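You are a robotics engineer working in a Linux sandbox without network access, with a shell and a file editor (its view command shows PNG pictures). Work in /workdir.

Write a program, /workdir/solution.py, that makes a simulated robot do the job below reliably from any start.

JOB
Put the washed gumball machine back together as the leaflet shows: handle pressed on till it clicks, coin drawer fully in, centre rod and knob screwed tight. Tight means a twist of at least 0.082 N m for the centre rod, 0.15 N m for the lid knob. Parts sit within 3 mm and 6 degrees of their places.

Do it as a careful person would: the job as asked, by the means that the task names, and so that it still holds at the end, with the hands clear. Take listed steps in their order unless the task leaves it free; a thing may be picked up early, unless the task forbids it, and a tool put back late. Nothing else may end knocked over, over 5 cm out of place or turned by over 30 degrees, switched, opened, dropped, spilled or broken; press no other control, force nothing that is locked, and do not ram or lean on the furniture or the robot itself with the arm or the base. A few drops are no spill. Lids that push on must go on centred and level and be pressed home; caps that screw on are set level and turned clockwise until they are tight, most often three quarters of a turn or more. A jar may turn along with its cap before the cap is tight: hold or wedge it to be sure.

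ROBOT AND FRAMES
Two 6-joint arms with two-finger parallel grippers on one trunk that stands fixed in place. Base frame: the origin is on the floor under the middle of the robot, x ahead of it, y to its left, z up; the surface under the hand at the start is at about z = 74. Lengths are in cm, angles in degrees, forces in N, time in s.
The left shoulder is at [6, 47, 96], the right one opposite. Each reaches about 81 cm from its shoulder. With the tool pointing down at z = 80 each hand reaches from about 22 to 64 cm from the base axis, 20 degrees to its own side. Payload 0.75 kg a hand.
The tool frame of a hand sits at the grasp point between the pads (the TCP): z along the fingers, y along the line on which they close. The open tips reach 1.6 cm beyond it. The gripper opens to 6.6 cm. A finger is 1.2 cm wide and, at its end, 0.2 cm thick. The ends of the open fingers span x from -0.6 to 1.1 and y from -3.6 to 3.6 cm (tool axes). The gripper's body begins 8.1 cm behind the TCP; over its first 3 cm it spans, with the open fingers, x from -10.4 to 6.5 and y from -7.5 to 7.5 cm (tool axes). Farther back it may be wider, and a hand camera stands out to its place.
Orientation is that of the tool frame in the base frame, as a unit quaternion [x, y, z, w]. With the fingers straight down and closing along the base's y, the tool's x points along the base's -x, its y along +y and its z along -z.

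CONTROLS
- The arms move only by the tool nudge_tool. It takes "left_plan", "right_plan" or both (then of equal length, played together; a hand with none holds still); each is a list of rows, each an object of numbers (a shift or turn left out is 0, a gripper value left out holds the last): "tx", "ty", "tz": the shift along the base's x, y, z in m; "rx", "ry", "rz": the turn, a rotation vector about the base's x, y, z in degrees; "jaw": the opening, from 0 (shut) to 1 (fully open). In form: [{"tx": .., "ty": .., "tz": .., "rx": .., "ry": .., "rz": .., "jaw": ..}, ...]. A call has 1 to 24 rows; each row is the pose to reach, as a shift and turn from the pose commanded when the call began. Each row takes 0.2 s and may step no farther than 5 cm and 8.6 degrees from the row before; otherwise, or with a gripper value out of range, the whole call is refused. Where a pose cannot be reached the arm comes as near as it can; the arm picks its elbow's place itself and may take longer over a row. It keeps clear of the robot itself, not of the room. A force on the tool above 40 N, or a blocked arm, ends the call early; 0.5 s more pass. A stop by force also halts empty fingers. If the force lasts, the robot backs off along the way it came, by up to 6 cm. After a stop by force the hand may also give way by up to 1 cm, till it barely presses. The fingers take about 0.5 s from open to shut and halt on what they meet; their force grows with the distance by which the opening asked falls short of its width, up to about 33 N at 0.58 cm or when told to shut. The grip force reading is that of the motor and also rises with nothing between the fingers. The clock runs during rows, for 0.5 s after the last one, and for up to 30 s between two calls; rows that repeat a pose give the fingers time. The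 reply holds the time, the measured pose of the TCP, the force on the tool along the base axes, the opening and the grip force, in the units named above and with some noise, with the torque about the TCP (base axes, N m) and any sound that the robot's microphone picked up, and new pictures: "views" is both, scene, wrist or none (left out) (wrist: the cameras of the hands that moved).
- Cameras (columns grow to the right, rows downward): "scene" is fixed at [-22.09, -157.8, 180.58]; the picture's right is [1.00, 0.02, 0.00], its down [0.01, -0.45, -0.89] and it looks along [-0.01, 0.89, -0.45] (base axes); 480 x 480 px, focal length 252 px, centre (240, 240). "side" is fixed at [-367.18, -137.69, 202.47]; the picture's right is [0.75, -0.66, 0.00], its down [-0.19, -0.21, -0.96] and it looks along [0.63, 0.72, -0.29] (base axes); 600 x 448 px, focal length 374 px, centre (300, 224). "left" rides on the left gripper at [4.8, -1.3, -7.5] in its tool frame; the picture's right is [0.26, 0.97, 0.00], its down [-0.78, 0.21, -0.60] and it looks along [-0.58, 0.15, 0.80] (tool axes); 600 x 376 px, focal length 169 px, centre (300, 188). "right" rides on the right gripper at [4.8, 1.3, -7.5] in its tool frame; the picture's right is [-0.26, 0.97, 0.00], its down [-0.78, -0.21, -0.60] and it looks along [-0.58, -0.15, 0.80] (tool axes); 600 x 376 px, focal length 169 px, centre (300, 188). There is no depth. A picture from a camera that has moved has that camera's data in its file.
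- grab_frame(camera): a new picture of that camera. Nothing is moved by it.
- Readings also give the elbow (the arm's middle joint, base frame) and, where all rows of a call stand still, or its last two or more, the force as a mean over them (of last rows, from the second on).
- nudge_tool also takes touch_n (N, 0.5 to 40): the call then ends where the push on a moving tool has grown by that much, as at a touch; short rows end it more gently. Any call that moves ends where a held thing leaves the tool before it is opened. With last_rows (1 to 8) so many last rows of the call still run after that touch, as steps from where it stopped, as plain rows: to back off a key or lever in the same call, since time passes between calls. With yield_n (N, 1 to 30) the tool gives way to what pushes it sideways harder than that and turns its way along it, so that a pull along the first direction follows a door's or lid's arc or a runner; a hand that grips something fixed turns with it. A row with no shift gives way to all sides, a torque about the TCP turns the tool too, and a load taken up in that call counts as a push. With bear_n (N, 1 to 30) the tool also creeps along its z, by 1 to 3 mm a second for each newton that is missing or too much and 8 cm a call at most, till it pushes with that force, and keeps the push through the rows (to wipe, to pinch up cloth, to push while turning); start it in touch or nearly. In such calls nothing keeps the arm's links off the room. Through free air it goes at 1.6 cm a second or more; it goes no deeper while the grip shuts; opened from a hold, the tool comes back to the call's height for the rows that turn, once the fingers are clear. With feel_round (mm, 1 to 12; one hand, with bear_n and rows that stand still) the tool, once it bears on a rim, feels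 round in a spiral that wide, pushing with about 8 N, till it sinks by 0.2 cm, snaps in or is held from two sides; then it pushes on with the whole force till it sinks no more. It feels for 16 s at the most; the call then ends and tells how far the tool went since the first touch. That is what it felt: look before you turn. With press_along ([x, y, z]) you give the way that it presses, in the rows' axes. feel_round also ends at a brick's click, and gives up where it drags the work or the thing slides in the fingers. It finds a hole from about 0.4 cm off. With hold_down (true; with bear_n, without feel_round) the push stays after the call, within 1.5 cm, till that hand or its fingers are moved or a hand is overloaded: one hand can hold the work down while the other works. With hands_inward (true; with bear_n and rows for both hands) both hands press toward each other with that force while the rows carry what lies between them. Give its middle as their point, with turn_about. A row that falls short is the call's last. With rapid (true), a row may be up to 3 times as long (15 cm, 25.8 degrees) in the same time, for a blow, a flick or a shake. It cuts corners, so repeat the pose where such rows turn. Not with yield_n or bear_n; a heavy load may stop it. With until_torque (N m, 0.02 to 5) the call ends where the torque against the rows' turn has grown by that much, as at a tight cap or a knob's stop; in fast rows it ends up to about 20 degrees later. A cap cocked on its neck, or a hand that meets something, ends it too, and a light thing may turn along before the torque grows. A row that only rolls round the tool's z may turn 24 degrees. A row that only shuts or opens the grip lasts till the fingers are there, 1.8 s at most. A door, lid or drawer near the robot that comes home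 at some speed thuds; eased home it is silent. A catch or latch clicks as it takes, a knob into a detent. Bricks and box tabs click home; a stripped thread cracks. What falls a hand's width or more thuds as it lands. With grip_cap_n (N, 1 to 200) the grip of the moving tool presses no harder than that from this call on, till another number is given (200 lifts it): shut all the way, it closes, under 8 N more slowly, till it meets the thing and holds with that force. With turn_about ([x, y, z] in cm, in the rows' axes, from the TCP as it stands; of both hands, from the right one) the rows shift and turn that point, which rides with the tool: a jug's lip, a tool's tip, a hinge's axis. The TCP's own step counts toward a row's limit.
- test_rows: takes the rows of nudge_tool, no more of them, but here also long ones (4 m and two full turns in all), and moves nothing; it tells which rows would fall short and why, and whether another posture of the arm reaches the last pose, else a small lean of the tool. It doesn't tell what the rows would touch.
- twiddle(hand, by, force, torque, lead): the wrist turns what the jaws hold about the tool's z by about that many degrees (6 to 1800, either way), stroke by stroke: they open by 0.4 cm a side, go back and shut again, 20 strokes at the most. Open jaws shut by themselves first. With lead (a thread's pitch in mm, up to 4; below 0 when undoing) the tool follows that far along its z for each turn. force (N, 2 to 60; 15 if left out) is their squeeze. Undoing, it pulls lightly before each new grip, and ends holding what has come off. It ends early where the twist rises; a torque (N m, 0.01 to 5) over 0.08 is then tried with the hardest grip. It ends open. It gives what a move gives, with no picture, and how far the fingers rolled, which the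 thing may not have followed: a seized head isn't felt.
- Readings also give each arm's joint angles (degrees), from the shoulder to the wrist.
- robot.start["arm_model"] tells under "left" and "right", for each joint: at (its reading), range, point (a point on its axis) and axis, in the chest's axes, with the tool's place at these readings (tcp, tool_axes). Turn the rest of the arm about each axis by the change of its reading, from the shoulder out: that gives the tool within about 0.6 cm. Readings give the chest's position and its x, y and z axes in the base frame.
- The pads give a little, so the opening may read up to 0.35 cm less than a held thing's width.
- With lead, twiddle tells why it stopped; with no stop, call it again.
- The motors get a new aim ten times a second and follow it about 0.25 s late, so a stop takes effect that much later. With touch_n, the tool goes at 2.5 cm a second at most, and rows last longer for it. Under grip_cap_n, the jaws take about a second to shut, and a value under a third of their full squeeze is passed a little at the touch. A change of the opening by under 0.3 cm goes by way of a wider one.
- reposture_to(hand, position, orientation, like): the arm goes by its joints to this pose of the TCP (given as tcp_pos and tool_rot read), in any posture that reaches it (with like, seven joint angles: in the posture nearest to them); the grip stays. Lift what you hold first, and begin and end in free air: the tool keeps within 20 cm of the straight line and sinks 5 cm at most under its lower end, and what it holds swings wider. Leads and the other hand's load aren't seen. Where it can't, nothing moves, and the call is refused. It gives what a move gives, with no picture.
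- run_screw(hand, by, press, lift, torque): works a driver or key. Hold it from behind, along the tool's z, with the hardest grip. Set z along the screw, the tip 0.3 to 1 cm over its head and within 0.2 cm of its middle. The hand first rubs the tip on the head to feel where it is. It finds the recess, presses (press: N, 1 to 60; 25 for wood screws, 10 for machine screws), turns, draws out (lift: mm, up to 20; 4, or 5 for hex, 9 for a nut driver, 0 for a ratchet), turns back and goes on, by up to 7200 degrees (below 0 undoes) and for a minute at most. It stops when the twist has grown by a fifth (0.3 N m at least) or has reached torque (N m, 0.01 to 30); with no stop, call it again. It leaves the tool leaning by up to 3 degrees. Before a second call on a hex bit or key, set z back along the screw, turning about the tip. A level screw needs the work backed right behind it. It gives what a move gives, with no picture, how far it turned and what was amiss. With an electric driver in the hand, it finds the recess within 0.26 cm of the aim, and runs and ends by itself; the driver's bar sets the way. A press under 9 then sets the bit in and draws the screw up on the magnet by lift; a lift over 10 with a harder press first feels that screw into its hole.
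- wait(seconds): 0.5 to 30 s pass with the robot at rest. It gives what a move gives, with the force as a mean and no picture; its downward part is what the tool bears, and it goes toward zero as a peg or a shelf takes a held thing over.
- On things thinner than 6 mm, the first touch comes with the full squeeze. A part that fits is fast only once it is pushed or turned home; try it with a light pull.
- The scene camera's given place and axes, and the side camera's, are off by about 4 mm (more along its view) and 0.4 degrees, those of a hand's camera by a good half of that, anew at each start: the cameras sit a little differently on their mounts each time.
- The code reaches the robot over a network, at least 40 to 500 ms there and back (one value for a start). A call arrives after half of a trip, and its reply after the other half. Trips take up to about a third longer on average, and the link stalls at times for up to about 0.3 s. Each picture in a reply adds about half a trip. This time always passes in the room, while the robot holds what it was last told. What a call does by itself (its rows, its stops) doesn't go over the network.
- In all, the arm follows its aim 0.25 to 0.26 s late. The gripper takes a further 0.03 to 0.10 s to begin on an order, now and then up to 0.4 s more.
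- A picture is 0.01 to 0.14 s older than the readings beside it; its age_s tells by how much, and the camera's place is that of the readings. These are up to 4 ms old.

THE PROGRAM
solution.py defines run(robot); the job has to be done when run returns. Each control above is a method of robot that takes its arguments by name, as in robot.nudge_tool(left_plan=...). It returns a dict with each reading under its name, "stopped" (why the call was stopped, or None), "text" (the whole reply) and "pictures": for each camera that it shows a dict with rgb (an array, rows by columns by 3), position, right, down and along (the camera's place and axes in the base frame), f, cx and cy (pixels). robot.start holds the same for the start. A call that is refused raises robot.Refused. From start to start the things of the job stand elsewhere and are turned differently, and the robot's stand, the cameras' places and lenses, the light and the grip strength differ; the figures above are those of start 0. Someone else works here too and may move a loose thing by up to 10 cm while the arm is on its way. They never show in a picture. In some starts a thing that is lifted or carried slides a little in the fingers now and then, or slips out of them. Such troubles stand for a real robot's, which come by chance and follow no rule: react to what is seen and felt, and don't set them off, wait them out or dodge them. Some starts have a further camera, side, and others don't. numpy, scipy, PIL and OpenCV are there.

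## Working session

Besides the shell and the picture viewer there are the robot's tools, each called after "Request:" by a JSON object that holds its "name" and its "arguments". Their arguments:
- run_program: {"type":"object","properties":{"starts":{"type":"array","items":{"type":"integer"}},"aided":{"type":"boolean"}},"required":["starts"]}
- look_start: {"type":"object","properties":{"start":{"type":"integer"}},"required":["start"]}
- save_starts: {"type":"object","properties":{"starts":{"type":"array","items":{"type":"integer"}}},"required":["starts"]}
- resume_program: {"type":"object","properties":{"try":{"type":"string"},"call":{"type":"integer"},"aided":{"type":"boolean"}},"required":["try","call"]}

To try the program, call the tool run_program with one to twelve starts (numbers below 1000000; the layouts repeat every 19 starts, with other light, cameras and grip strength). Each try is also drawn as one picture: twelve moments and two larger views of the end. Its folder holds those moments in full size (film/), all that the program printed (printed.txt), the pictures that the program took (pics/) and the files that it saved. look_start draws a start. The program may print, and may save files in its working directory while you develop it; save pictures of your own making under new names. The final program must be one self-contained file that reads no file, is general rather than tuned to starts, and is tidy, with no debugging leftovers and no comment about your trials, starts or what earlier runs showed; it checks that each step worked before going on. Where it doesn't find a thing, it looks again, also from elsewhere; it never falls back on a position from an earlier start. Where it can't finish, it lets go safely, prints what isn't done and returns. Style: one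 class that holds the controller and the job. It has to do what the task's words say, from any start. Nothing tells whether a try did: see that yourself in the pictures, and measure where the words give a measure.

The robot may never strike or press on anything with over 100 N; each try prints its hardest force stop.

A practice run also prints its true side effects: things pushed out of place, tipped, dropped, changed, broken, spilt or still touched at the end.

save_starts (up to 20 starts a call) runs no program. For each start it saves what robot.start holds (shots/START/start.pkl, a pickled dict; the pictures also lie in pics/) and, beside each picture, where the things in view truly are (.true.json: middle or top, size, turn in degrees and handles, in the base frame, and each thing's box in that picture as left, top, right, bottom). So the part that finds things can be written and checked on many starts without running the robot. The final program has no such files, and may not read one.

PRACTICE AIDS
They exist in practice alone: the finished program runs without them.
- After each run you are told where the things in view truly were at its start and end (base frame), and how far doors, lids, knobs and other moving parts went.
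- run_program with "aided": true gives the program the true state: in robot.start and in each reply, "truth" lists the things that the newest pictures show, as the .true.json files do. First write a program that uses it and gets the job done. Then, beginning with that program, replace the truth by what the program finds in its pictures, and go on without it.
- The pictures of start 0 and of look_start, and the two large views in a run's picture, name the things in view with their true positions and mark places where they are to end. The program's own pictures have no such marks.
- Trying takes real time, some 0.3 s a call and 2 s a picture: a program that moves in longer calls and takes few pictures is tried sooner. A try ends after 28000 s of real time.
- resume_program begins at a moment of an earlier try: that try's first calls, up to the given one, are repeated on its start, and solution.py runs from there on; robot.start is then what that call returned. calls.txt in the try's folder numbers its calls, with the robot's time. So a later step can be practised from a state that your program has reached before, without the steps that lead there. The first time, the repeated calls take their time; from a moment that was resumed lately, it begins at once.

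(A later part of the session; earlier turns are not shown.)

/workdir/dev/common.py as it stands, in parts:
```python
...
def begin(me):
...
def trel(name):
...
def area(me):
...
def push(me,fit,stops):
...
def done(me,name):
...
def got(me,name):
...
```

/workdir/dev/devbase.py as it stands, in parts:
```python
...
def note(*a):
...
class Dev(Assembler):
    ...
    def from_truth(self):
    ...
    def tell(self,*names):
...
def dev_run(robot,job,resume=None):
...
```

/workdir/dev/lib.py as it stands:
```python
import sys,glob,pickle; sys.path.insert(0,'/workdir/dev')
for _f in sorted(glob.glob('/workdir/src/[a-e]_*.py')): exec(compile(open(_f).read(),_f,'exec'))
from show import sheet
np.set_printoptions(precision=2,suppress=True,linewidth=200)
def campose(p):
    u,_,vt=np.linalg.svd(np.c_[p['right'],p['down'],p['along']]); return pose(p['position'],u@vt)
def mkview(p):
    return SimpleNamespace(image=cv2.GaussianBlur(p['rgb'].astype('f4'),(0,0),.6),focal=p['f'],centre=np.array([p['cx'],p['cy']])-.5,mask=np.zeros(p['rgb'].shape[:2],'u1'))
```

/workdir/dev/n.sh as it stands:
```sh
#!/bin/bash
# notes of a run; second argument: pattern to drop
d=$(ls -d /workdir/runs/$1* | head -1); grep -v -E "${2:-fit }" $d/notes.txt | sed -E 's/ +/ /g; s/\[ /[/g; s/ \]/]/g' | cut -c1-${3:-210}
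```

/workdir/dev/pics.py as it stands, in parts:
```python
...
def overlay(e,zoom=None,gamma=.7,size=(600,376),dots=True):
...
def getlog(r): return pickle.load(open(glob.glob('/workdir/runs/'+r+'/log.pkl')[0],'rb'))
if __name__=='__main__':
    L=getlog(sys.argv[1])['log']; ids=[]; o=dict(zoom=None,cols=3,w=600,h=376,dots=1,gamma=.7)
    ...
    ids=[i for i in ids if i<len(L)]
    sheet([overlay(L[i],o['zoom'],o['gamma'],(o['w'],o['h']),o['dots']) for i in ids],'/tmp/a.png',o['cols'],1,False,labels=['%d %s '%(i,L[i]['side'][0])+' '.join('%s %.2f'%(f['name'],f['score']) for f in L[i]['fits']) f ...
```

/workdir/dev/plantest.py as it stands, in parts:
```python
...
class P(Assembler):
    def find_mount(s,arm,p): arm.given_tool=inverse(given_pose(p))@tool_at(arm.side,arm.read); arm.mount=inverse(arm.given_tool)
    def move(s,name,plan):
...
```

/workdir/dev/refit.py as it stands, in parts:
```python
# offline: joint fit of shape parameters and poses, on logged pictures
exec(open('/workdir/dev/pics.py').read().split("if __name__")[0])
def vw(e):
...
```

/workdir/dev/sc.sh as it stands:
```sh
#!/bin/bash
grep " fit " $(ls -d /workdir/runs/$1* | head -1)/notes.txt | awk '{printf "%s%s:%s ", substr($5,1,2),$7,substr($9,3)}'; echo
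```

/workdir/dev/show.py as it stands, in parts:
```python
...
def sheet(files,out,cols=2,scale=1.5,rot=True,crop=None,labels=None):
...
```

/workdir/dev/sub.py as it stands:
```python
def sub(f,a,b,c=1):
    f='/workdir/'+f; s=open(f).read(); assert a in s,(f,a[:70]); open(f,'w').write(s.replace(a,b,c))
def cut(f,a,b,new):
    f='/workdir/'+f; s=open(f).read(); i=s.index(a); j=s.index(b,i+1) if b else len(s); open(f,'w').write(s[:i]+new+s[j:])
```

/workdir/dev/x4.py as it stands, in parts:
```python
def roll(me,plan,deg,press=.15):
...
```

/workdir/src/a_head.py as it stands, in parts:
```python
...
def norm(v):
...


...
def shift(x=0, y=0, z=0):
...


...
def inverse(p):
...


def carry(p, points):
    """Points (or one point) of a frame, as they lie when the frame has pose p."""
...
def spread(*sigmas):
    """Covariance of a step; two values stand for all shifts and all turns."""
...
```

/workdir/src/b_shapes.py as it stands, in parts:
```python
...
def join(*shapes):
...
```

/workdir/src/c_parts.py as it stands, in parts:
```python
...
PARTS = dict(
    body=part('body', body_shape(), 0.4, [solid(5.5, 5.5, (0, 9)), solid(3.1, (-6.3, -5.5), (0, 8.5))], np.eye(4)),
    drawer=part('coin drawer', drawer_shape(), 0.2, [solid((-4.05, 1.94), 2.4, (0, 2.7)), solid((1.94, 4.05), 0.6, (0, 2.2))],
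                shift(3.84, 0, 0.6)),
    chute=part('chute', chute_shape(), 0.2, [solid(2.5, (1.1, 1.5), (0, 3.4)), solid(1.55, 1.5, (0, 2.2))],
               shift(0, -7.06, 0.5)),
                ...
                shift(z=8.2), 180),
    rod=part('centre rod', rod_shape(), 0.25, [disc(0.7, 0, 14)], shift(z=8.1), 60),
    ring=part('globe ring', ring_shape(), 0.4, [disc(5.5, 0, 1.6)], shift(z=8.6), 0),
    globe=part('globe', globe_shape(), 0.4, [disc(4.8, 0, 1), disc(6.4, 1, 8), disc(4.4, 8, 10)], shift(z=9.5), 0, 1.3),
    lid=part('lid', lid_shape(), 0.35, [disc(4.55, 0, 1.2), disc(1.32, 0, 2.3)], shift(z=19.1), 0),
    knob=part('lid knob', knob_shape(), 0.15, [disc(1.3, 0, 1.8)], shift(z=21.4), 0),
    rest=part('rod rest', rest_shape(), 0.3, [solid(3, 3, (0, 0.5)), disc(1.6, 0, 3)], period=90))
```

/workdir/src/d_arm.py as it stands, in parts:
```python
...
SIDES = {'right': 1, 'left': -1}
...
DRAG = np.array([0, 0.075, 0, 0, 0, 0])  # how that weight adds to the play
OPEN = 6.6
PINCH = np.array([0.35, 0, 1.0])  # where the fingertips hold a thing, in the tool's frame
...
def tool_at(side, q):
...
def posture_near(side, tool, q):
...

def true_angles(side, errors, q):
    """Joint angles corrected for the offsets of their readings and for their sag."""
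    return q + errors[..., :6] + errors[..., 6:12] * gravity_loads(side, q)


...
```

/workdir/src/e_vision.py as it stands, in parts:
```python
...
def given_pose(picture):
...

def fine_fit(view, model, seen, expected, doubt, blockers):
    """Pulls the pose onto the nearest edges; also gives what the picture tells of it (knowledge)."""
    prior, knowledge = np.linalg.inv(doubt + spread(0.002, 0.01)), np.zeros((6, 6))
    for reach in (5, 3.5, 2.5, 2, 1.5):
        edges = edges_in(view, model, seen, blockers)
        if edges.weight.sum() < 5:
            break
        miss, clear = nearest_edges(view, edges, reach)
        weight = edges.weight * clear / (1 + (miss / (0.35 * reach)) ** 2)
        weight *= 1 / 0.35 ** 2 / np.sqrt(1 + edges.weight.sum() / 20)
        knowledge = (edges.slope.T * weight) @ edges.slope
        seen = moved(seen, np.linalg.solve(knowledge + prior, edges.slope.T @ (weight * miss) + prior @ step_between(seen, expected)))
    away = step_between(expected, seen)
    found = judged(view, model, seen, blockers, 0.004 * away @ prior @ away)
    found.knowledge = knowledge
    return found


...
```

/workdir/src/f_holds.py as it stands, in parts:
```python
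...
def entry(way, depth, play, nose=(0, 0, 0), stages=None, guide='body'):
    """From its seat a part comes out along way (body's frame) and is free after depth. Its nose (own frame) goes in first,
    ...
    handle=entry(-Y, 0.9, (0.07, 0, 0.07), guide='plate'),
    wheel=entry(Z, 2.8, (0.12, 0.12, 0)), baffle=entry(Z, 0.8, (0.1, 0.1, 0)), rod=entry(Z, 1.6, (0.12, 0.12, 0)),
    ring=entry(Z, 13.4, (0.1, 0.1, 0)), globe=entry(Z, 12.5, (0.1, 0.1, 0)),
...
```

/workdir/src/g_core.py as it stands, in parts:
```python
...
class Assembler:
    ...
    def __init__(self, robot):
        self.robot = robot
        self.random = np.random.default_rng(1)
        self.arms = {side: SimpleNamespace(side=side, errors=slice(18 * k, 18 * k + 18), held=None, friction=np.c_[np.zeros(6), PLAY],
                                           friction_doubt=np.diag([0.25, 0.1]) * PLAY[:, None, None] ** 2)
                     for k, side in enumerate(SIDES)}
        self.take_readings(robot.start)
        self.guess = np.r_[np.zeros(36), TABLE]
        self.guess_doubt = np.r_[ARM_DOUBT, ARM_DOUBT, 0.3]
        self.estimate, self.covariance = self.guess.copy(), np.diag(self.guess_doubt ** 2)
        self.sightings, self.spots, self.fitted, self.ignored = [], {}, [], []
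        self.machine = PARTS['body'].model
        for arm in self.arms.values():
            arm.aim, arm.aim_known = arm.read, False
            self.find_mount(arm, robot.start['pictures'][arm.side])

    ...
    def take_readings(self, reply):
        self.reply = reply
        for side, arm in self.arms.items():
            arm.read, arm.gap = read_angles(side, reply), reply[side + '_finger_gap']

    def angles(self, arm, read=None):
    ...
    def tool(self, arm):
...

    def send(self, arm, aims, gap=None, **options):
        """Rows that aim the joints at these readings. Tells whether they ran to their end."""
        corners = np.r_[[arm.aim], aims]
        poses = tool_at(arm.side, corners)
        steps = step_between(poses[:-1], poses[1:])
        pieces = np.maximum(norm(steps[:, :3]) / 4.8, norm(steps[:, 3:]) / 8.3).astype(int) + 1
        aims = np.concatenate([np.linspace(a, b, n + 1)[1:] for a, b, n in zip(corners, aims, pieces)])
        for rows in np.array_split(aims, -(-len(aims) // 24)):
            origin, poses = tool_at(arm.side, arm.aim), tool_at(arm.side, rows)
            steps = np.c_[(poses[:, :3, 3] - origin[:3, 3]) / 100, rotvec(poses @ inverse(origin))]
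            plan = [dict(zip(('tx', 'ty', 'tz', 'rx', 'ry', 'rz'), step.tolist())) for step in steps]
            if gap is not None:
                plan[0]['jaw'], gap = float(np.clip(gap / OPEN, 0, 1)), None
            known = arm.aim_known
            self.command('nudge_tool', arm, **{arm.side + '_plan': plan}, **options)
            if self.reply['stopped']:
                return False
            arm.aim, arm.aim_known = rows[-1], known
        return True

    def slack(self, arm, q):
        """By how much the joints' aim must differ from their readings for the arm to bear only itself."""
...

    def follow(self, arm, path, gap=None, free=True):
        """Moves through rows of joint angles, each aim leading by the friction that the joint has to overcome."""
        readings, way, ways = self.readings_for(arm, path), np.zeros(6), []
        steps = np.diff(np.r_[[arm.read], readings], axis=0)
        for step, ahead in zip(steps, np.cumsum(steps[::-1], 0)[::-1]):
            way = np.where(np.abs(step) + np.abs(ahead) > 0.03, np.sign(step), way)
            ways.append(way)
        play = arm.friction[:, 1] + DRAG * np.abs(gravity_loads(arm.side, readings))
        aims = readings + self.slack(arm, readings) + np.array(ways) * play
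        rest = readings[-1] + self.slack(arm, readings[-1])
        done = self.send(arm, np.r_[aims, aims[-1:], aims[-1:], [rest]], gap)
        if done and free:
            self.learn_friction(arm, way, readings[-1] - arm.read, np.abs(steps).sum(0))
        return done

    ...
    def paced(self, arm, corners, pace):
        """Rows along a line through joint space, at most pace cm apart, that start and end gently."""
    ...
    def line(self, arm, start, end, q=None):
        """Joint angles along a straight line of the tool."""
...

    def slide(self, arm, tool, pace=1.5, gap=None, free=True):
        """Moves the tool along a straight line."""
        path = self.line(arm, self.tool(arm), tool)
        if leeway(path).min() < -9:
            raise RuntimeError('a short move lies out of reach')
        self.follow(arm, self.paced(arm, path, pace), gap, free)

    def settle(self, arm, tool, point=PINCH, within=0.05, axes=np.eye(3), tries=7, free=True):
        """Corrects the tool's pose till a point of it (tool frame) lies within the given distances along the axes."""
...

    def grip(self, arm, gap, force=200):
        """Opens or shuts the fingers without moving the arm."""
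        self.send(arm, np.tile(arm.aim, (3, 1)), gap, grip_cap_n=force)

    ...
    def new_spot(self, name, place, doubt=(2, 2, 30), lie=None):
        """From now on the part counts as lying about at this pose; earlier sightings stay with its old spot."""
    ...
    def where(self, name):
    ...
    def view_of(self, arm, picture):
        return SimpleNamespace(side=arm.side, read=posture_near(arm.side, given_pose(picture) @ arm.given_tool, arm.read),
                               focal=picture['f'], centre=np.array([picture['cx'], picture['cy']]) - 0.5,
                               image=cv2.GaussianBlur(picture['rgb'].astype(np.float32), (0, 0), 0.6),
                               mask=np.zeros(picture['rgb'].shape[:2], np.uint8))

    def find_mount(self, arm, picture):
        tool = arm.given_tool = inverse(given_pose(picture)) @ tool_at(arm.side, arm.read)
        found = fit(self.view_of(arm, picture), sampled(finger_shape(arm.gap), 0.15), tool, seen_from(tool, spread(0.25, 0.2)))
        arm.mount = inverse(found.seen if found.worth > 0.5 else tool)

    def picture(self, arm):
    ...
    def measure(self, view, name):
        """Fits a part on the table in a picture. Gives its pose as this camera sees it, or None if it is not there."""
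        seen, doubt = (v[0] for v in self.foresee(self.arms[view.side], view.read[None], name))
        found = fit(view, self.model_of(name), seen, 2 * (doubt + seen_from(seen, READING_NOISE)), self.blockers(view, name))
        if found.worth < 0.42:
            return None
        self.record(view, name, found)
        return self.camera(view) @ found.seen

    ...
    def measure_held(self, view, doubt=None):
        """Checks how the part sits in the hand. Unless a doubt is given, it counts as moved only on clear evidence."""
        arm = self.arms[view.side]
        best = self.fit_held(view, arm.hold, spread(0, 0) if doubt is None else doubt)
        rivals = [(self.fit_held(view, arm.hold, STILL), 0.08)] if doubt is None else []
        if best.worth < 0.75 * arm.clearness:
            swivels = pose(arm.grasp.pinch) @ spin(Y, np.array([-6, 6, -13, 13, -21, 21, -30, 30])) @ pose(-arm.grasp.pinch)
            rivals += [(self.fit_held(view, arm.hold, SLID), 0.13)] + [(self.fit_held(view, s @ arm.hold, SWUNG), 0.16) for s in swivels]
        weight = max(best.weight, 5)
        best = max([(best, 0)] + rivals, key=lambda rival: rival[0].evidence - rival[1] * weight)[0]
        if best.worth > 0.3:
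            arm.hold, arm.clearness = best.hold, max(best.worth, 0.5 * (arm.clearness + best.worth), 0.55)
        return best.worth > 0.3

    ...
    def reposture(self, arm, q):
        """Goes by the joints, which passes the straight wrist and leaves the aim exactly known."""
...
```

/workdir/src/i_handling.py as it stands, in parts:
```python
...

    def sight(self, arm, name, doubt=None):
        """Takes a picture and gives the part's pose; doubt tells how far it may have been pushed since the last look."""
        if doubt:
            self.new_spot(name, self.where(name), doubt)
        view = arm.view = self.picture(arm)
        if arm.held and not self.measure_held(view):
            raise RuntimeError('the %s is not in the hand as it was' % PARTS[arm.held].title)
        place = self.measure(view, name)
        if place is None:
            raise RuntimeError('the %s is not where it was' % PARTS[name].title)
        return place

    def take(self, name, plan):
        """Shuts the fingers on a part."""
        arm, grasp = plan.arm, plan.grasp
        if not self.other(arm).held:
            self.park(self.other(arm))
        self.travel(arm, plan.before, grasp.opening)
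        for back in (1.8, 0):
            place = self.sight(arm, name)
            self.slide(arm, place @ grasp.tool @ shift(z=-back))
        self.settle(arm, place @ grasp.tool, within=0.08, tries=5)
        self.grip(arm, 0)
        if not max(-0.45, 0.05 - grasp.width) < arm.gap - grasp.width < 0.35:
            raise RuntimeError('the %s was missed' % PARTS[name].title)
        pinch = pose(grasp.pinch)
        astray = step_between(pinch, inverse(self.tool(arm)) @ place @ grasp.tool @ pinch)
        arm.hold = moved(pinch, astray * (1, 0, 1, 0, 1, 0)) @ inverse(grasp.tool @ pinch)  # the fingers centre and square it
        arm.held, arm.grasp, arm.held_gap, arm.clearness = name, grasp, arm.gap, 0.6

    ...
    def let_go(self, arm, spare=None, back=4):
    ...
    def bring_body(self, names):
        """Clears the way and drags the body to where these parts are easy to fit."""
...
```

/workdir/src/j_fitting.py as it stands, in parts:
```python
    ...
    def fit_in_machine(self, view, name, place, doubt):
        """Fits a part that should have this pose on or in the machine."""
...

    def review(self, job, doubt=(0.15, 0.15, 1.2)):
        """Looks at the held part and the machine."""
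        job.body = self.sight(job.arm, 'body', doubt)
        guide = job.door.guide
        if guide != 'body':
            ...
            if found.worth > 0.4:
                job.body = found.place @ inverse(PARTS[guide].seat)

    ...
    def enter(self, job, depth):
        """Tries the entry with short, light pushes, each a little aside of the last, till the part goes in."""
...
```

```bash
cd /workdir && export OMP_NUM_THREADS=1 && cat > dev/pp.py <<'E'
# python dev/pp.py run:id ... [zoom=name]
exec(open('/workdir/dev/pics.py').read().split("if __name__")[0])
o=dict(zoom=None,cols=3,w=600,h=376,dots=1,gamma=.7); ims=[];lab=[];C={}
for a in sys.argv[1:]:
    if '=' in a: k,v=a.split('='); o[k]=v if k=='zoom' else eval(v)
for a in [a for a in sys.argv[1:] if ':' in a]:
    r,ids=a.split(':'); r=r.replace('s','_start'); L=getlog(r)['log']
    for i in ids.split(','):
        e=L[int(i)]; F={}
        for f in e['fits']:
            if f['name'] not in F or f['evidence']>F[f['name']]['evidence']: F[f['name']]=f
        ims.append(overlay(dict(e,fits=list(F.values())),o['zoom'],o['gamma'],(o['w'],o['h']),o['dots'])); lab.append('%s:%d %s '%(r[-7:],int(i)%len(L),e['side'][0])+' '.join('%s %.2f'%(f['name'],f['worth']) for f in F.values()))
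sheet(ims,'/tmp/a.png',o['cols'],1,False,labels=lab)
E
python dev/pp.py 022s9:64,65 022s4:59,60 022s10:70,71 zoom=all w=600 h=420; dev/sc.sh 022_start4 | tr ' ' '\n' | grep ^ma | tr '\n' ' '; dev/sc.sh 022_start10 | tr ' ' '\n' | grep ^ma | tr '\n' ' '; grep -c . runs/022_start9/calls.txt; tail -3 runs/022_start9/calls.txt | cut -c1-200
```

```text
ma25:82 ma26:77 ma27:80 ma28:81 ma33:64 ma34:64 ma35:62 ma36:63 ma37:64 ma60:18 ma25:87 ma26:84 ma27:84 ma28:81 ma29:82 ma30:85 ma31:85 ma32:84 ma33:85 ma34:84 ma35:86 ma36:82 ma37:86 ma38:86 ma39:80 ma40:80 ma45:67 ma46:67 ma47:64 ma48:60 ma49:61 ma71:28 298
296 534.2 s nudge_tool
297 535.6 s nudge_tool
298 537.0 s nudge_tool
```

View /tmp/a.png

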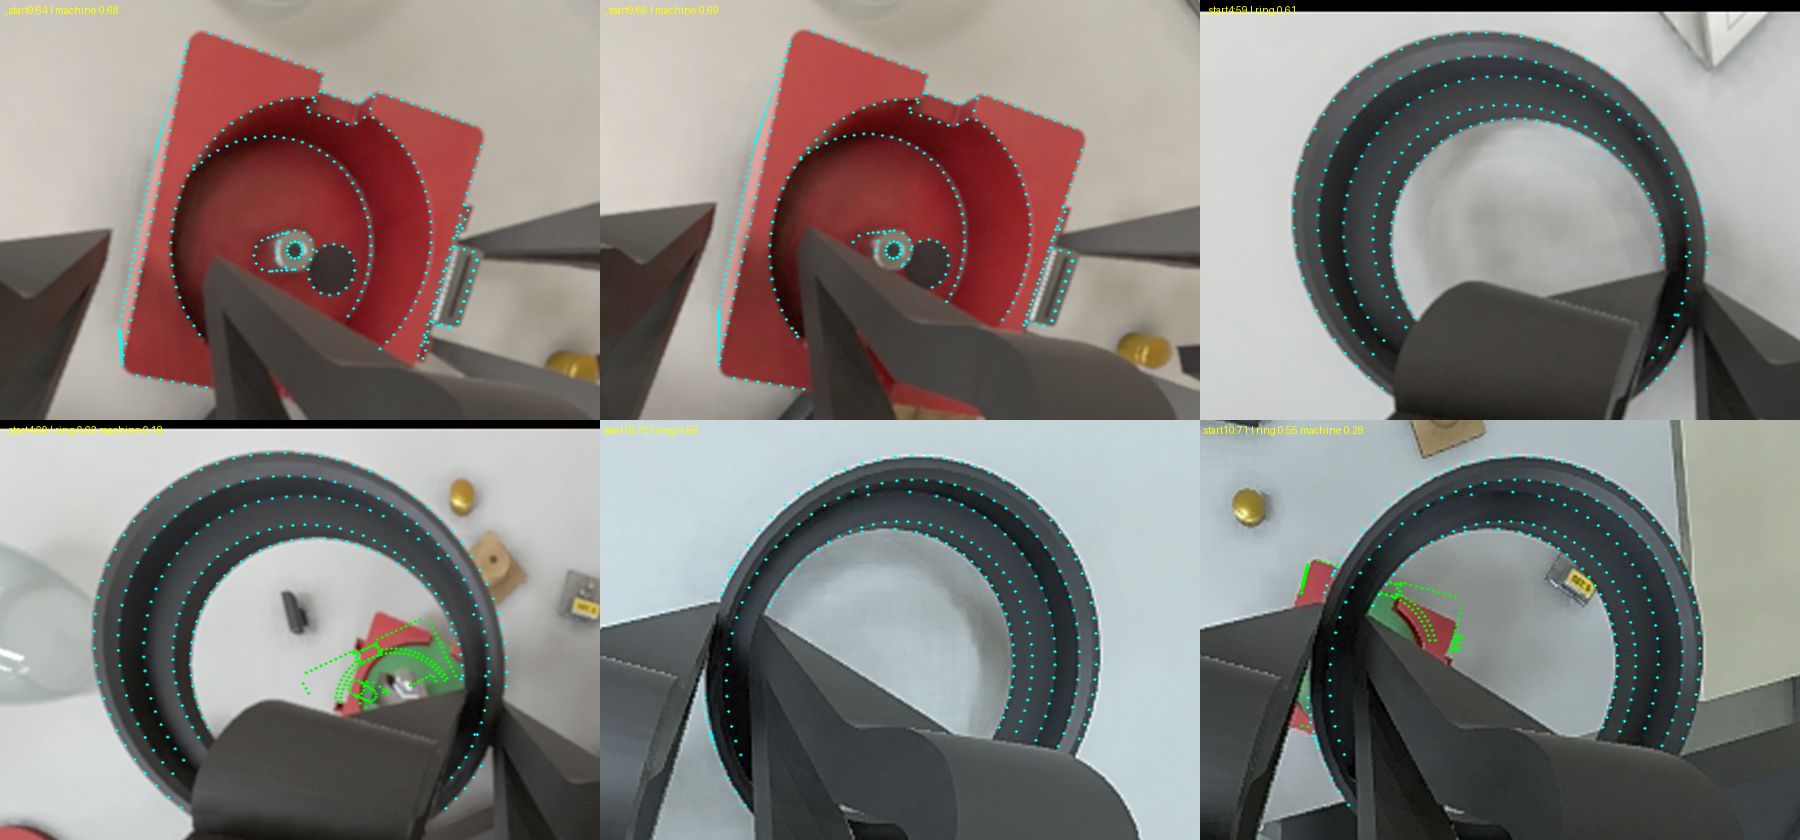

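```bash
cd /workdir && export OMP_NUM_THREADS=1 && cat > /tmp/e.py <<'E'
exec(open('/workdir/dev/sub.py').read())
sub('src/g_core.py',"read=posture_near(arm.side, given_pose(picture) @ arm.given_tool, arm.read),\n                               focal=picture['f'], centre","read=arm.read, focal=picture['f'],\n                               centre")
sub('src/g_core.py',"tool = arm.given_tool = inverse","tool = inverse")
sub('src/g_core.py',"if found.worth < 0.42:","if not convincing(found):")
sub('src/e_vision.py',"def fine_fit(",'''def convincing(found):
    return found.worth > 0.33 + 0.6 / np.sqrt(found.weight + 1)


def fine_fit(''')
sub('src/d_arm.py',"OPEN = 6.6","GIVE = np.array([0.31, 0.31, 0.31, 0.75, 0.75, 3.8])  # how far a joint yields to each N m\nOPEN = 6.6")
sub('src/d_arm.py',"def true_angles(",'''def lead_for(side, q, force):
    """By how much the joints' aim must lead for the tool to push with this force (N)."""
    tools = tool_at(side, q + np.r_[np.zeros((1, 6)), np.eye(6)] * 0.01)
    return GIVE * ((tools[1:, :3, 3] - tools[0, :3, 3]) @ force) / np.radians(1)


def true_angles(''')
sub('src/g_core.py',"def send(self, arm, aims, gap=None, **options):","def send(self, arm, aims, gap=None, turn_limit=8.3, **options):")
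sub('src/g_core.py',"norm(steps[:, 3:]) / 8.3)","norm(steps[:, 3:]) / turn_limit)")
sub('src/g_core.py',"def follow(self, arm, path, gap=None, free=True):","def follow(self, arm, path, gap=None, free=True, force=(0, 0, 0)):")
sub('src/g_core.py','''        aims = readings + self.slack(arm, readings) + np.array(ways) * play
        rest = readings[-1] + self.slack(arm, readings[-1])
''','''        push = lead_for(arm.side, readings[-1], force)
        aims = readings + self.slack(arm, readings) + np.array(ways) * play
        rest = readings[-1] + self.slack(arm, readings[-1]) + push
        aims = np.r_[aims, aims[-1] + np.outer([0.33, 0.67, 1], push)] if push.any() else aims
''')
sub('src/g_core.py',"def slide(self, arm, tool, pace=1.5, gap=None, free=True):\n        \"\"\"Moves the tool along a straight line.\"\"\"","def slide(self, arm, tool, pace=1.5, gap=None, free=True, force=(0, 0, 0)):\n        \"\"\"Moves the tool along a straight line, and then pushes with the force.\"\"\"")
sub('src/g_core.py',"self.follow(arm, self.paced(arm, path, pace), gap, free)","self.follow(arm, self.paced(arm, path, pace), gap, free, force)")
sub('src/g_core.py',"        self.reply = reply\n","        self.reply = reply\n        self.clicks += any(word in reply['text'].partition('heard:')[2].split('\\n')[0] for word in ('snap', 'click'))\n")
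sub('src/g_core.py',"        self.take_readings(robot.start)\n","        self.clicks = 0\n        self.take_readings(robot.start)\n")
sub('src/g_core.py','''    def grip(self''','''    def roll(self, arm, angle, turn_limit=23, **options):
        """Turns the hand clockwise about its own axis, by the last joint alone."""
        return self.send(arm, np.tile(arm.aim + (0, 0, 0, 0, 0, SIDES[arm.side] * angle), (3, 1)), None, turn_limit, **options)

    def grip(self''')
sub('src/i_handling.py',"< arm.gap - grasp.width < 0.35:","< arm.gap - grasp.width < (1 if name == 'body' else 0.35):")
sub('src/c_parts.py',"shift(z=8.1), 60)","shift(z=7.6), 60)")
sub('src/c_parts.py',"shift(z=19.1), 0)","shift(z=18.7), 0)")
sub('src/c_parts.py',"shift(z=21.4), 0)","shift(z=21.0), 0)")
sub('src/f_holds.py',"rod=entry(Z, 1.6,","rod=entry(Z, 2.1,")
sub('src/j_fitting.py','''    def review(self, job, doubt=(0.15, 0.15, 1.2)):
        """Looks at the held part and the machine."""
        job.body = self.sight(job.arm, 'body', doubt)
''','''    def review(self, job, doubt=(0.15, 0.15, 1.2)):
        """Looks at the held part and the machine."""
        job.body = self.sight(job.arm, 'body', doubt, needed=job.name not in ('ring', 'globe', 'lid', 'knob'))
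''')
sub('src/i_handling.py',"def sight(self, arm, name, doubt=None):","def sight(self, arm, name, doubt=None, needed=True):")
sub('src/i_handling.py','''        if place is None:
            raise RuntimeError('the %s is not where it was' % PARTS[name].title)
        return place''','''        if place is None and needed:
            raise RuntimeError('the %s is not where it was' % PARTS[name].title)
        return self.where(name) if place is None else place''')
E
python /tmp/e.py; cat > dev/x7.py <<'E'
def twist(me,arm,n=4):
    v=[]
    for k in range(n):
        me.take_readings(me.robot.wait(seconds=.5)); v.append(-np.array(me.reply[arm.side+'_moment'])@me.tool(arm)[:3,2])
    return np.array(v)
def say(me,arm,name,*a,pic=True):
    m=twist(me,arm); F=np.array(me.reply[arm.side+'_contact_force']).round(0)
    if pic: me.picture(arm)
    t=_DEV.now.get(name,{}); b=_DEV.now.get('body',{})
    note(*a,'M %.3f sd %.3f'%(m.mean(),m.std(ddof=1)),'q6',SIDES[arm.side]*arm.read[5],'lag',SIDES[arm.side]*(arm.aim-arm.read)[5],'gap',arm.gap,'F',F,*(('yaw',t.get('yaw'),t.get('foot_top_z'),'body',b.get('yaw'),b.get('tilt'),'rod',_DEV.now.get('rod',{}).get('yaw')) if pic else ()),'z',me.tool(arm)[2,3]); return m.mean()
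def screwtest(me,plan,over):
    arm=plan.arm; name=plan.name; s=SIDES[arm.side]; total=0; width=arm.gap
    def press(n): me.follow(arm,me.angles(arm)[None],free=False,force=-n*Z)
    def regrip():
        arm.held=None; me.grip(arm,width+1.2); me.follow(arm,me.angles(arm)[None],free=False); me.roll(arm,-60*int((s*arm.read[5]+165)/60))
        view=me.picture(arm); me.new_spot('body',me.where('body'),(.3,.3,4)); b=me.measure(view,'body'); T=me.tool(arm)
        f=me.fit_in_machine(view,name,T@arm.hold,spread(.15,.15,.1,.5,.5,4)); d=carry(inverse(T),carry(f.place,(0,0,plan.grasp.tool[2,3]-.8)))
        note('  axis in tool',d,'in body',None if b is None else (inverse(b)@f.place)[:3,3])
        if f.worth>.45: me.settle(arm,T@shift(d[0]-.08,d[1],0),within=.07,tries=3)
        me.grip(arm,0); arm.held=name
    for k in range(12):
        press(6); r0=arm.read[5]; ok=me.roll(arm,160-s*arm.read[5],8.3,until_torque=.1); total+=s*(arm.read[5]-r0)
        if not ok: me.reposture(arm,me.angles(arm))
        say(me,arm,name,'stroke',total)
        if not ok or s*arm.read[5]>100: regrip()
        if not ok:
            press(12); n=0
            for j in range(14):
                me.roll(arm,2 if j<10 else 6,1); m=say(me,arm,name,'step',pic=j%4==1); n+=m>.16
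                if n>1 and not over: break
            if n>1: break
    me.follow(arm,me.angles(arm)[None],free=False)
def job(me):
    R,L=begin(me); me.from_truth(); area(me); key=round(me.where('body')[0,3])
    def put(name,stops,spare=None):
        plan=got(me,name); me.enter(plan,plan.door.depth)
        if name=='wheel': me.enter(plan,2.0)
        push(me,plan,stops); me.let_go(plan.arm,spare); me.picture(plan.arm); trel(name); done(me,name)
    me.bring_body(['wheel']); me.tell('body')
    put('wheel',[-.2]); put('baffle',[-.2])
    plan=got(me,'rod'); arm=plan.arm; me.enter(plan,plan.door.depth); push(me,plan,[.75,.45])
    screwtest(me,plan,key==27); me.let_go(arm,back=6); me.sight(arm,'body',(.5,.5,20),False); trel('rod'); done(me,'rod')
    for name,stops in (('ring',[3,.7,-.3]),('globe',[3,1,0,-.5]),('lid',[2.6,1.9,1.2,.5,0,-.5])):
        plan=got(me,name)
        push(me,plan,stops); me.let_go(plan.arm); me.picture(plan.arm); trel(name)
        t=_DEV.now[name]; PARTS[name].seat[2,3]=t['foot_top_z'][0]-74; me.tell(name); done(me,name)
    PARTS['knob'].seat[2,3]=PARTS['lid'].seat[2,3]+2.3
    plan=got(me,'knob'); arm=plan.arm; push(me,plan,[1,.7,.4,.1])
    screwtest(me,plan,key in(27,52)); me.let_go(arm,back=6); me.picture(arm); me.tell('knob','lid','rod','globe','ring')
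def run(robot): dev_run(robot,job)
E
sed -i 's/arm.given_tool=inverse(given_pose(p))@tool_at(arm.side,arm.read); arm.mount=inverse(arm.given_tool)/arm.mount=inverse(tool_at(arm.side,arm.read))@given_pose(p)/' dev/plantest.py; dev/mk.sh x7
```

```text
(no output)
```

Request:
{"name": "run_program", "arguments": {"starts": [4,9,6], "aided": true}}

```text
start 4: the program ran to its end; ended at 67 s after 26 calls; force stops 0; side effects: none; picture: runs/023_start4/film.png
truly, at the start (base frame, cm): gumball machine body middle [27.2, 0.5, 78.5], turned -161.0 degrees; coin drawer middle [33.1, 16.5, 75.3], turned 70.0 degrees; gumball chute middle [44.2, 41.3, 75.7], turned 118.0 degrees; coin plate middle [34.4, -26.1, 74.8], turned 55.0 degrees; dispensing wheel middle [38.9, 55.2, 75.0], turned -83.0 degrees; baffle plate middle [52.8, -27.8, 74.7], turned 163.0 degrees; globe ring middle [65.7, 36.8, 74.8], turned -76.0 degrees; gumball globe middle [48.2, 23.5, 79.0], turned 57.0 degrees; globe lid middle [30.5, 38.3, 75.1], turned -163.0 degrees; turning handle middle [42.7, 2.9, 75.2], turned 167.0 degrees; centre rod middle [40.3, -16.9, 81.9], turned -69.0 degrees; lid knob middle [47.6, -16.9, 74.9], turned -110.0 degrees; rod rest middle [40.3, -16.9, 75.5], turned -69.0 degrees; leaflet middle [78.4, 6.1, 87.3], turned -86.0 degrees
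truly, at the end (base frame, cm): gumball machine body middle [29.6, -5.7, 78.5], turned -157.0 degrees; coin drawer middle [33.1, 16.5, 75.3], turned 70.0 degrees; coin plate middle [34.4, -26.1, 74.8], turned 55.0 degrees; dispensing wheel middle [38.9, 55.2, 75.0], turned -83.0 degrees; baffle plate middle [52.8, -27.8, 74.7], turned 163.0 degrees; globe ring middle [65.7, 36.8, 74.8], turned -76.0 degrees; gumball globe middle [48.2, 23.5, 79.0], turned 57.0 degrees; globe lid middle [30.5, 38.3, 75.1], turned -163.0 degrees; turning handle middle [42.7, 2.9, 75.2], turned 167.0 degrees; centre rod middle [40.3, -16.9, 81.9], turned -69.0 degrees; lid knob middle [47.6, -16.9, 74.9], turned -110.0 degrees; rod rest middle [40.3, -16.9, 75.5], turned -69.0 degrees
EXC RuntimeError('the body is not where it was')

start 9: the program ran to its end; ended at 296 s after 163 calls; force stops 0; side effects: gum rod is still touched; picture: runs/023_start9/film.png
truly, at the start (base frame, cm): gumball machine body middle [51.8, -14.8, 78.5], turned 20.0 degrees; coin drawer middle [30.9, -14.7, 75.3], turned 174.0 degrees; gumball chute middle [36.0, 2.1, 75.7], turned -116.0 degrees; coin plate middle [39.4, -49.0, 74.8], turned -129.0 degrees; dispensing wheel middle [29.0, 13.2, 75.0], turned -31.0 degrees; baffle plate middle [27.5, -39.3, 74.7], turned 106.0 degrees; globe ring middle [57.0, 18.4, 74.8], turned -18.0 degrees; gumball globe middle [58.8, 0.9, 79.0], turned 92.0 degrees; globe lid middle [36.7, 27.5, 75.1], turned -97.0 degrees; turning handle middle [27.3, -0.1, 75.2], turned 73.0 degrees; centre rod middle [37.9, -22.3, 81.9], turned -85.0 degrees; lid knob middle [51.4, -34.1, 74.9], turned 64.0 degrees; rod rest middle [37.9, -22.3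, 75.5], turned -85.0 degrees
truly, at the end (base frame, cm): gumball machine body middle [48.6, -12.2, 78.5], turned 8.0 degrees; coin drawer middle [30.9, -14.7, 75.3], turned 174.0 degrees; gumball chute middle [39.2, -35.2, 75.7], turned 66.0 degrees; coin plate middle [39.4, -49.0, 74.8], turned -129.0 degrees; dispensing wheel middle [48.5, -11.7, 81.2], turned -112.0 degrees; baffle plate middle [48.5, -11.7, 82.9], turned 7.0 degrees; globe ring middle [57.0, 18.4, 74.8], turned -18.0 degrees; gumball globe middle [58.8, 0.9, 79.0], turned 92.0 degrees; globe lid middle [36.7, 27.5, 75.1], turned -97.0 degrees; turning handle middle [27.3, -0.1, 75.2], turned 73.0 degrees; centre rod middle [48.5, -11.8, 89.1], turned 8.0 degrees; rod rest middle [37.9, -22.3, 75.5], turned -85.0 degrees; leaflet middle [80.3, -12.0, 87.3], turned -89.0 degrees; folded teal t-shirt middle [32.1, 54.0, 77.1], turned -89.0 degrees; folded teal t-shirt middle [32.0, 53.2, 75.0], turned -91.0 degrees
EXC Refused('row 1 steps farther than a row can; nothing moved')

start 6: the program ran to its end; ended at 292 s after 147 calls; force stops 0; side effects: gum rod is still touched; picture: runs/023_start6/film.png
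truly, at the start (base frame, cm): gumball machine body middle [47.1, -11.0, 78.5], turned -65.0 degrees; coin drawer middle [69.5, -30.7, 75.3], turned -117.0 degrees; gumball chute middle [34.0, -12.7, 75.7], turned -85.0 degrees; coin plate middle [60.4, -19.3, 74.8], turned -10.0 degrees; dispensing wheel middle [38.8, 7.0, 75.0], turned -7.0 degrees; baffle plate middle [43.2, -42.2, 74.7], turned 164.0 degrees; globe ring middle [55.4, 32.0, 74.8], turned -165.0 degrees; gumball globe middle [61.3, 13.0, 79.0], turned 155.0 degrees; globe lid middle [36.9, 26.1, 75.1], turned -109.0 degrees; turning handle middle [46.7, -28.3, 75.2], turned -150.0 degrees; centre rod middle [55.3, -28.4, 81.9], turned -77.0 degrees; lid knob middle [38.0, -25.4, 74.9], turned 124.0 degrees; rod rest middle [55.3, -28.4, 75.5], turned -77.0 degrees
truly, at the end (base frame, cm): gumball machine body middle [43.2, -7.8, 78.5], turned -88.0 degrees; coin drawer middle [69.5, -30.7, 75.3], turned -117.0 degrees; coin plate middle [60.4, -19.3, 74.8], turned -10.0 degrees; dispensing wheel middle [43.7, -7.7, 81.2], turned -92.0 degrees; baffle plate middle [43.7, -7.8, 82.9], turned 92.0 degrees; globe ring middle [55.4, 32.0, 74.8], turned -165.0 degrees; gumball globe middle [61.3, 13.0, 79.0], turned 155.0 degrees; globe lid middle [36.9, 26.1, 75.1], turned -109.0 degrees; turning handle middle [46.7, -28.3, 75.2], turned -150.0 degrees; centre rod middle [43.7, -7.8, 89.1], turned -148.0 degrees; lid knob middle [38.0, -25.4, 74.9], turned 124.0 degrees; rod rest middle [55.3, -28.5, 75.5], turned -77.0 degrees; folded teal t-shirt middle [42.1, 54.0, 77.1], turned -89.0 degrees; folded teal t-shirt middle [42.0, 53.2, 75.0], turned -91.0 degrees; leaflet middle [86.7, -1.6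, 87.3], turned -99.0 degrees
EXC Refused('row 1 steps farther than a row can; nothing moved')
```

```bash
cd /workdir && dev/n.sh 023_start4 XXX | tail -n +9 | cut -c1-170 | tail -14; echo; dev/n.sh 023_start9 XXX | grep -E "machine pic (9|1[0-9]) |EXC|truth|stroke|<" | cut -c1-200 | head -30
```

```text
[50 c20 p7] fit body pic 6 score 0.17 weight 261.81 share 0.54 off [1.49 -4.36 -2.63 -5.93 -3.56 -0.71] sd [3.2 3.4 2.5 5.2 4.3 5.]
[54 c22 p8] fit body pic 7 score 0.15 weight 256.64 share 0.50 off [4.69 -0.06 -0.27 -1.43 -2.48 -0.22] sd [3.1 3.2 2.5 5.3 4.5 4.8]
[67 c26 p9] fit body pic 8 score 0.08 weight 227.17 share 0.44 off [0.28 -0.14 0.13 -0.19 -2.06 0.49] sd [2.8 3.3 2.5 5.4 3.8 5.2]
[67 c26 p9] EXC sight:1365 < take:1375 < drag:1415 < bring_body:1442 < job:1668 < dev_run:1584 RuntimeError('the body is not where it was')
[67 c26 p9] real 46.84 cpu 7.12

[130 c56 p17] truth body [48.6, -12.2, 78.5] yaw 8.00 tilt 0 [74.0, 83.0]
[148 c69 p20] truth wheel [28.3, 13.4, 75.0] yaw -26.00 tilt 0 [74.0, 76.0]
[296 c163 p45] EXC _answer:53 < call:67 < f:1537 < command:821 < send:842 < send:1562 < roll:928 < screwtest:1651 < job:1671 < dev_run:1584 Refused('row 1 steps farther than a row can; nothing moved')
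```

```bash
cd /workdir && export OMP_NUM_THREADS=1; dev/n.sh 023_start4 XXX | head -9 | cut -c1-170; dev/n.sh 023_start9 XXX | head -24 | tail -14| cut -c1-170; python dev/pp.py 023s4:0,1,2,4 023s9:13,14 cols=3
```

```text
[0 c0 p0] fit other pic -1 score 0.87 weight 165.88 share 1.00 off [0.11 0.15 -0.08 -0.03 0.01 0.05] sd [0.3 0.3 0.3 0.2 0.2 0.2]
[0 c0 p0] fit other pic -1 score 0.85 weight 155.58 share 1.00 off [0.08 -0.04 0.31 0.14 -0.12 0.14] sd [0.3 0.3 0.3 0.2 0.2 0.2]
[8 c5 p1] fit body pic 0 score 0.76 weight 303.56 share 0.54 off [-0.31 0.17 -0.47 0.82 1.54 3.08] sd [3.5 3.3 2.5 4.6 5.1 7.5]
[13 c7 p2] fit body pic 1 score 0.71 weight 183.94 share 0.53 off [0.25 -0.53 0.12 0.04 0.38 0.05] sd [0.9 0.7 0.9 1. 2.9 1.7]
[24 c10 p3] fit body pic 2 score 0.71 weight 345.63 share 0.69 off [-0.05 -0.29 0.11 -0.56 0.53 -0.15] sd [0.3 0.4 0.3 0.7 0.7 0.6]
[30 c12 p4] fit body pic 3 score 0.16 weight 230.41 share 0.45 off [-0.22 0.16 -0.01 0.13 0.12 0.04] sd [0.2 0.2 0.2 0.5 0.4 0.4]
[42 c16 p5] fit body pic 4 score 0.16 weight 272.52 share 0.55 off [1.42 -1.62 -3.32 -3.02 -0.01 -1.8] sd [2.9 3.3 2.6 5. 4.3 5.2]
[45 c18 p6] fit body pic 5 score 0.28 weight 248.67 share 0.53 off [-0.82 6.45 1.43 5.9 -3.03 7.95] sd [3.4 3.3 2.7 4.7 4.8 5.1]
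[50 c20 p7] fit body pic 6 score 0.17 weight 261.81 share 0.54 off [1.49 -4.36 -2.63 -5.93 -3.56 -0.71] sd [3.2 3.4 2.5 5.2 4.3 5.]
[78 c27 p9] fit chute pic 8 score 0.67 weight 104.81 share 0.62 off [0.03 -0.16 0.11 -0.02 0.32 -0.19] sd [0.7 0.7 0.1 0.3 0.3 5.7]
[80 c29 p10] fit chute pic 9 score 0.67 weight 126.68 share 0.62 off [-0.02 -0. 0.12 -0.07 0.35 0.19] sd [0.1 0.1 0.1 0.3 0.3 0.5]
[88 c35 p11] fit chute pic 10 score 0.69 weight 104.23 share 0.39 off [0.06 0.01 -0.05 -0.19 -0.66 0.75] sd [0.1 0.1 0.1 0.8 1.5 0.8]
[100 c38 p12] fit chute pic 11 score 0.57 weight 104.24 share 0.39 off [0. 0. -0. -0. 0. 0.] sd [0. 0. 0. 0. 0. 0.]
[100 c38 p12] fit chute pic 11 score 0.65 weight 105.17 share 0.39 off [0.07 0.02 -0.1 0.05 -1.93 -0.] sd [0.1 0. 0.1 0.1 1.2 0.1]
[108 c43 p13] fit chute pic 12 score 0.70 weight 113.67 share 0.66 off [-0.02 0.04 -0. 0.34 0.47 -0.04] sd [0.6 0.6 0.1 0.3 0.3 5.7]
[112 c45 p14] fit body pic 13 score 0.74 weight 206.26 share 0.35 off [-0.03 0.11 0.03 0.31 0.09 0.1] sd [0.1 0.1 0.1 0.3 0.3 0.3]
[114 c47 p15] fit body pic 14 score 0.69 weight 181.19 share 0.31 off [-0.03 0.08 0.02 0.27 0.11 0.01] sd [0.1 0.1 0.1 0.3 0.3 0.2]
[120 c51 p16] fit body pic 15 score 0.12 weight 177.07 share 0.28 off [-0.2 -0.23 0.17 -0.91 -1.01 0.37] sd [0.4 0.6 0.2 1.5 1.8 5.9]
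[120 c51 p16] fit body pic 15 score 0.10 weight 172.31 share 0.28 off [-0.04 0.01 0.05 0.38 0.1 0.28] sd [0.1 0.4 0.3 2.5 0.4 0.4]
[120 c51 p16] fit body pic 15 score 0.11 weight 175.10 share 0.28 off [-0.05 0.42 -0.02 4.13 0.17 -0.06] sd [0. 0.4 0.1 3.5 0.3 0.3]
[120 c51 p16] fit body pic 15 score 0.10 weight 166.17 share 0.27 off [0.01 -0.52 0.1 -3.37 -0.21 -0.37] sd [0. 0.4 0.1 3.5 0.3 0.3]
[120 c51 p16] fit body pic 15 score 0.09 weight 186.63 share 0.30 off [-0. 0.19 -0.03 1.43 -0.1 -0.12] sd [0. 0.4 0.1 3.5 0.3 0.3]
[120 c51 p16] fit body pic 15 score 0.07 weight 153.71 share 0.25 off [-0.02 -0.03 0. -0.75 -0.03 0.05] sd [0. 0.4 0.1 3.5 0.3 0.3]
```

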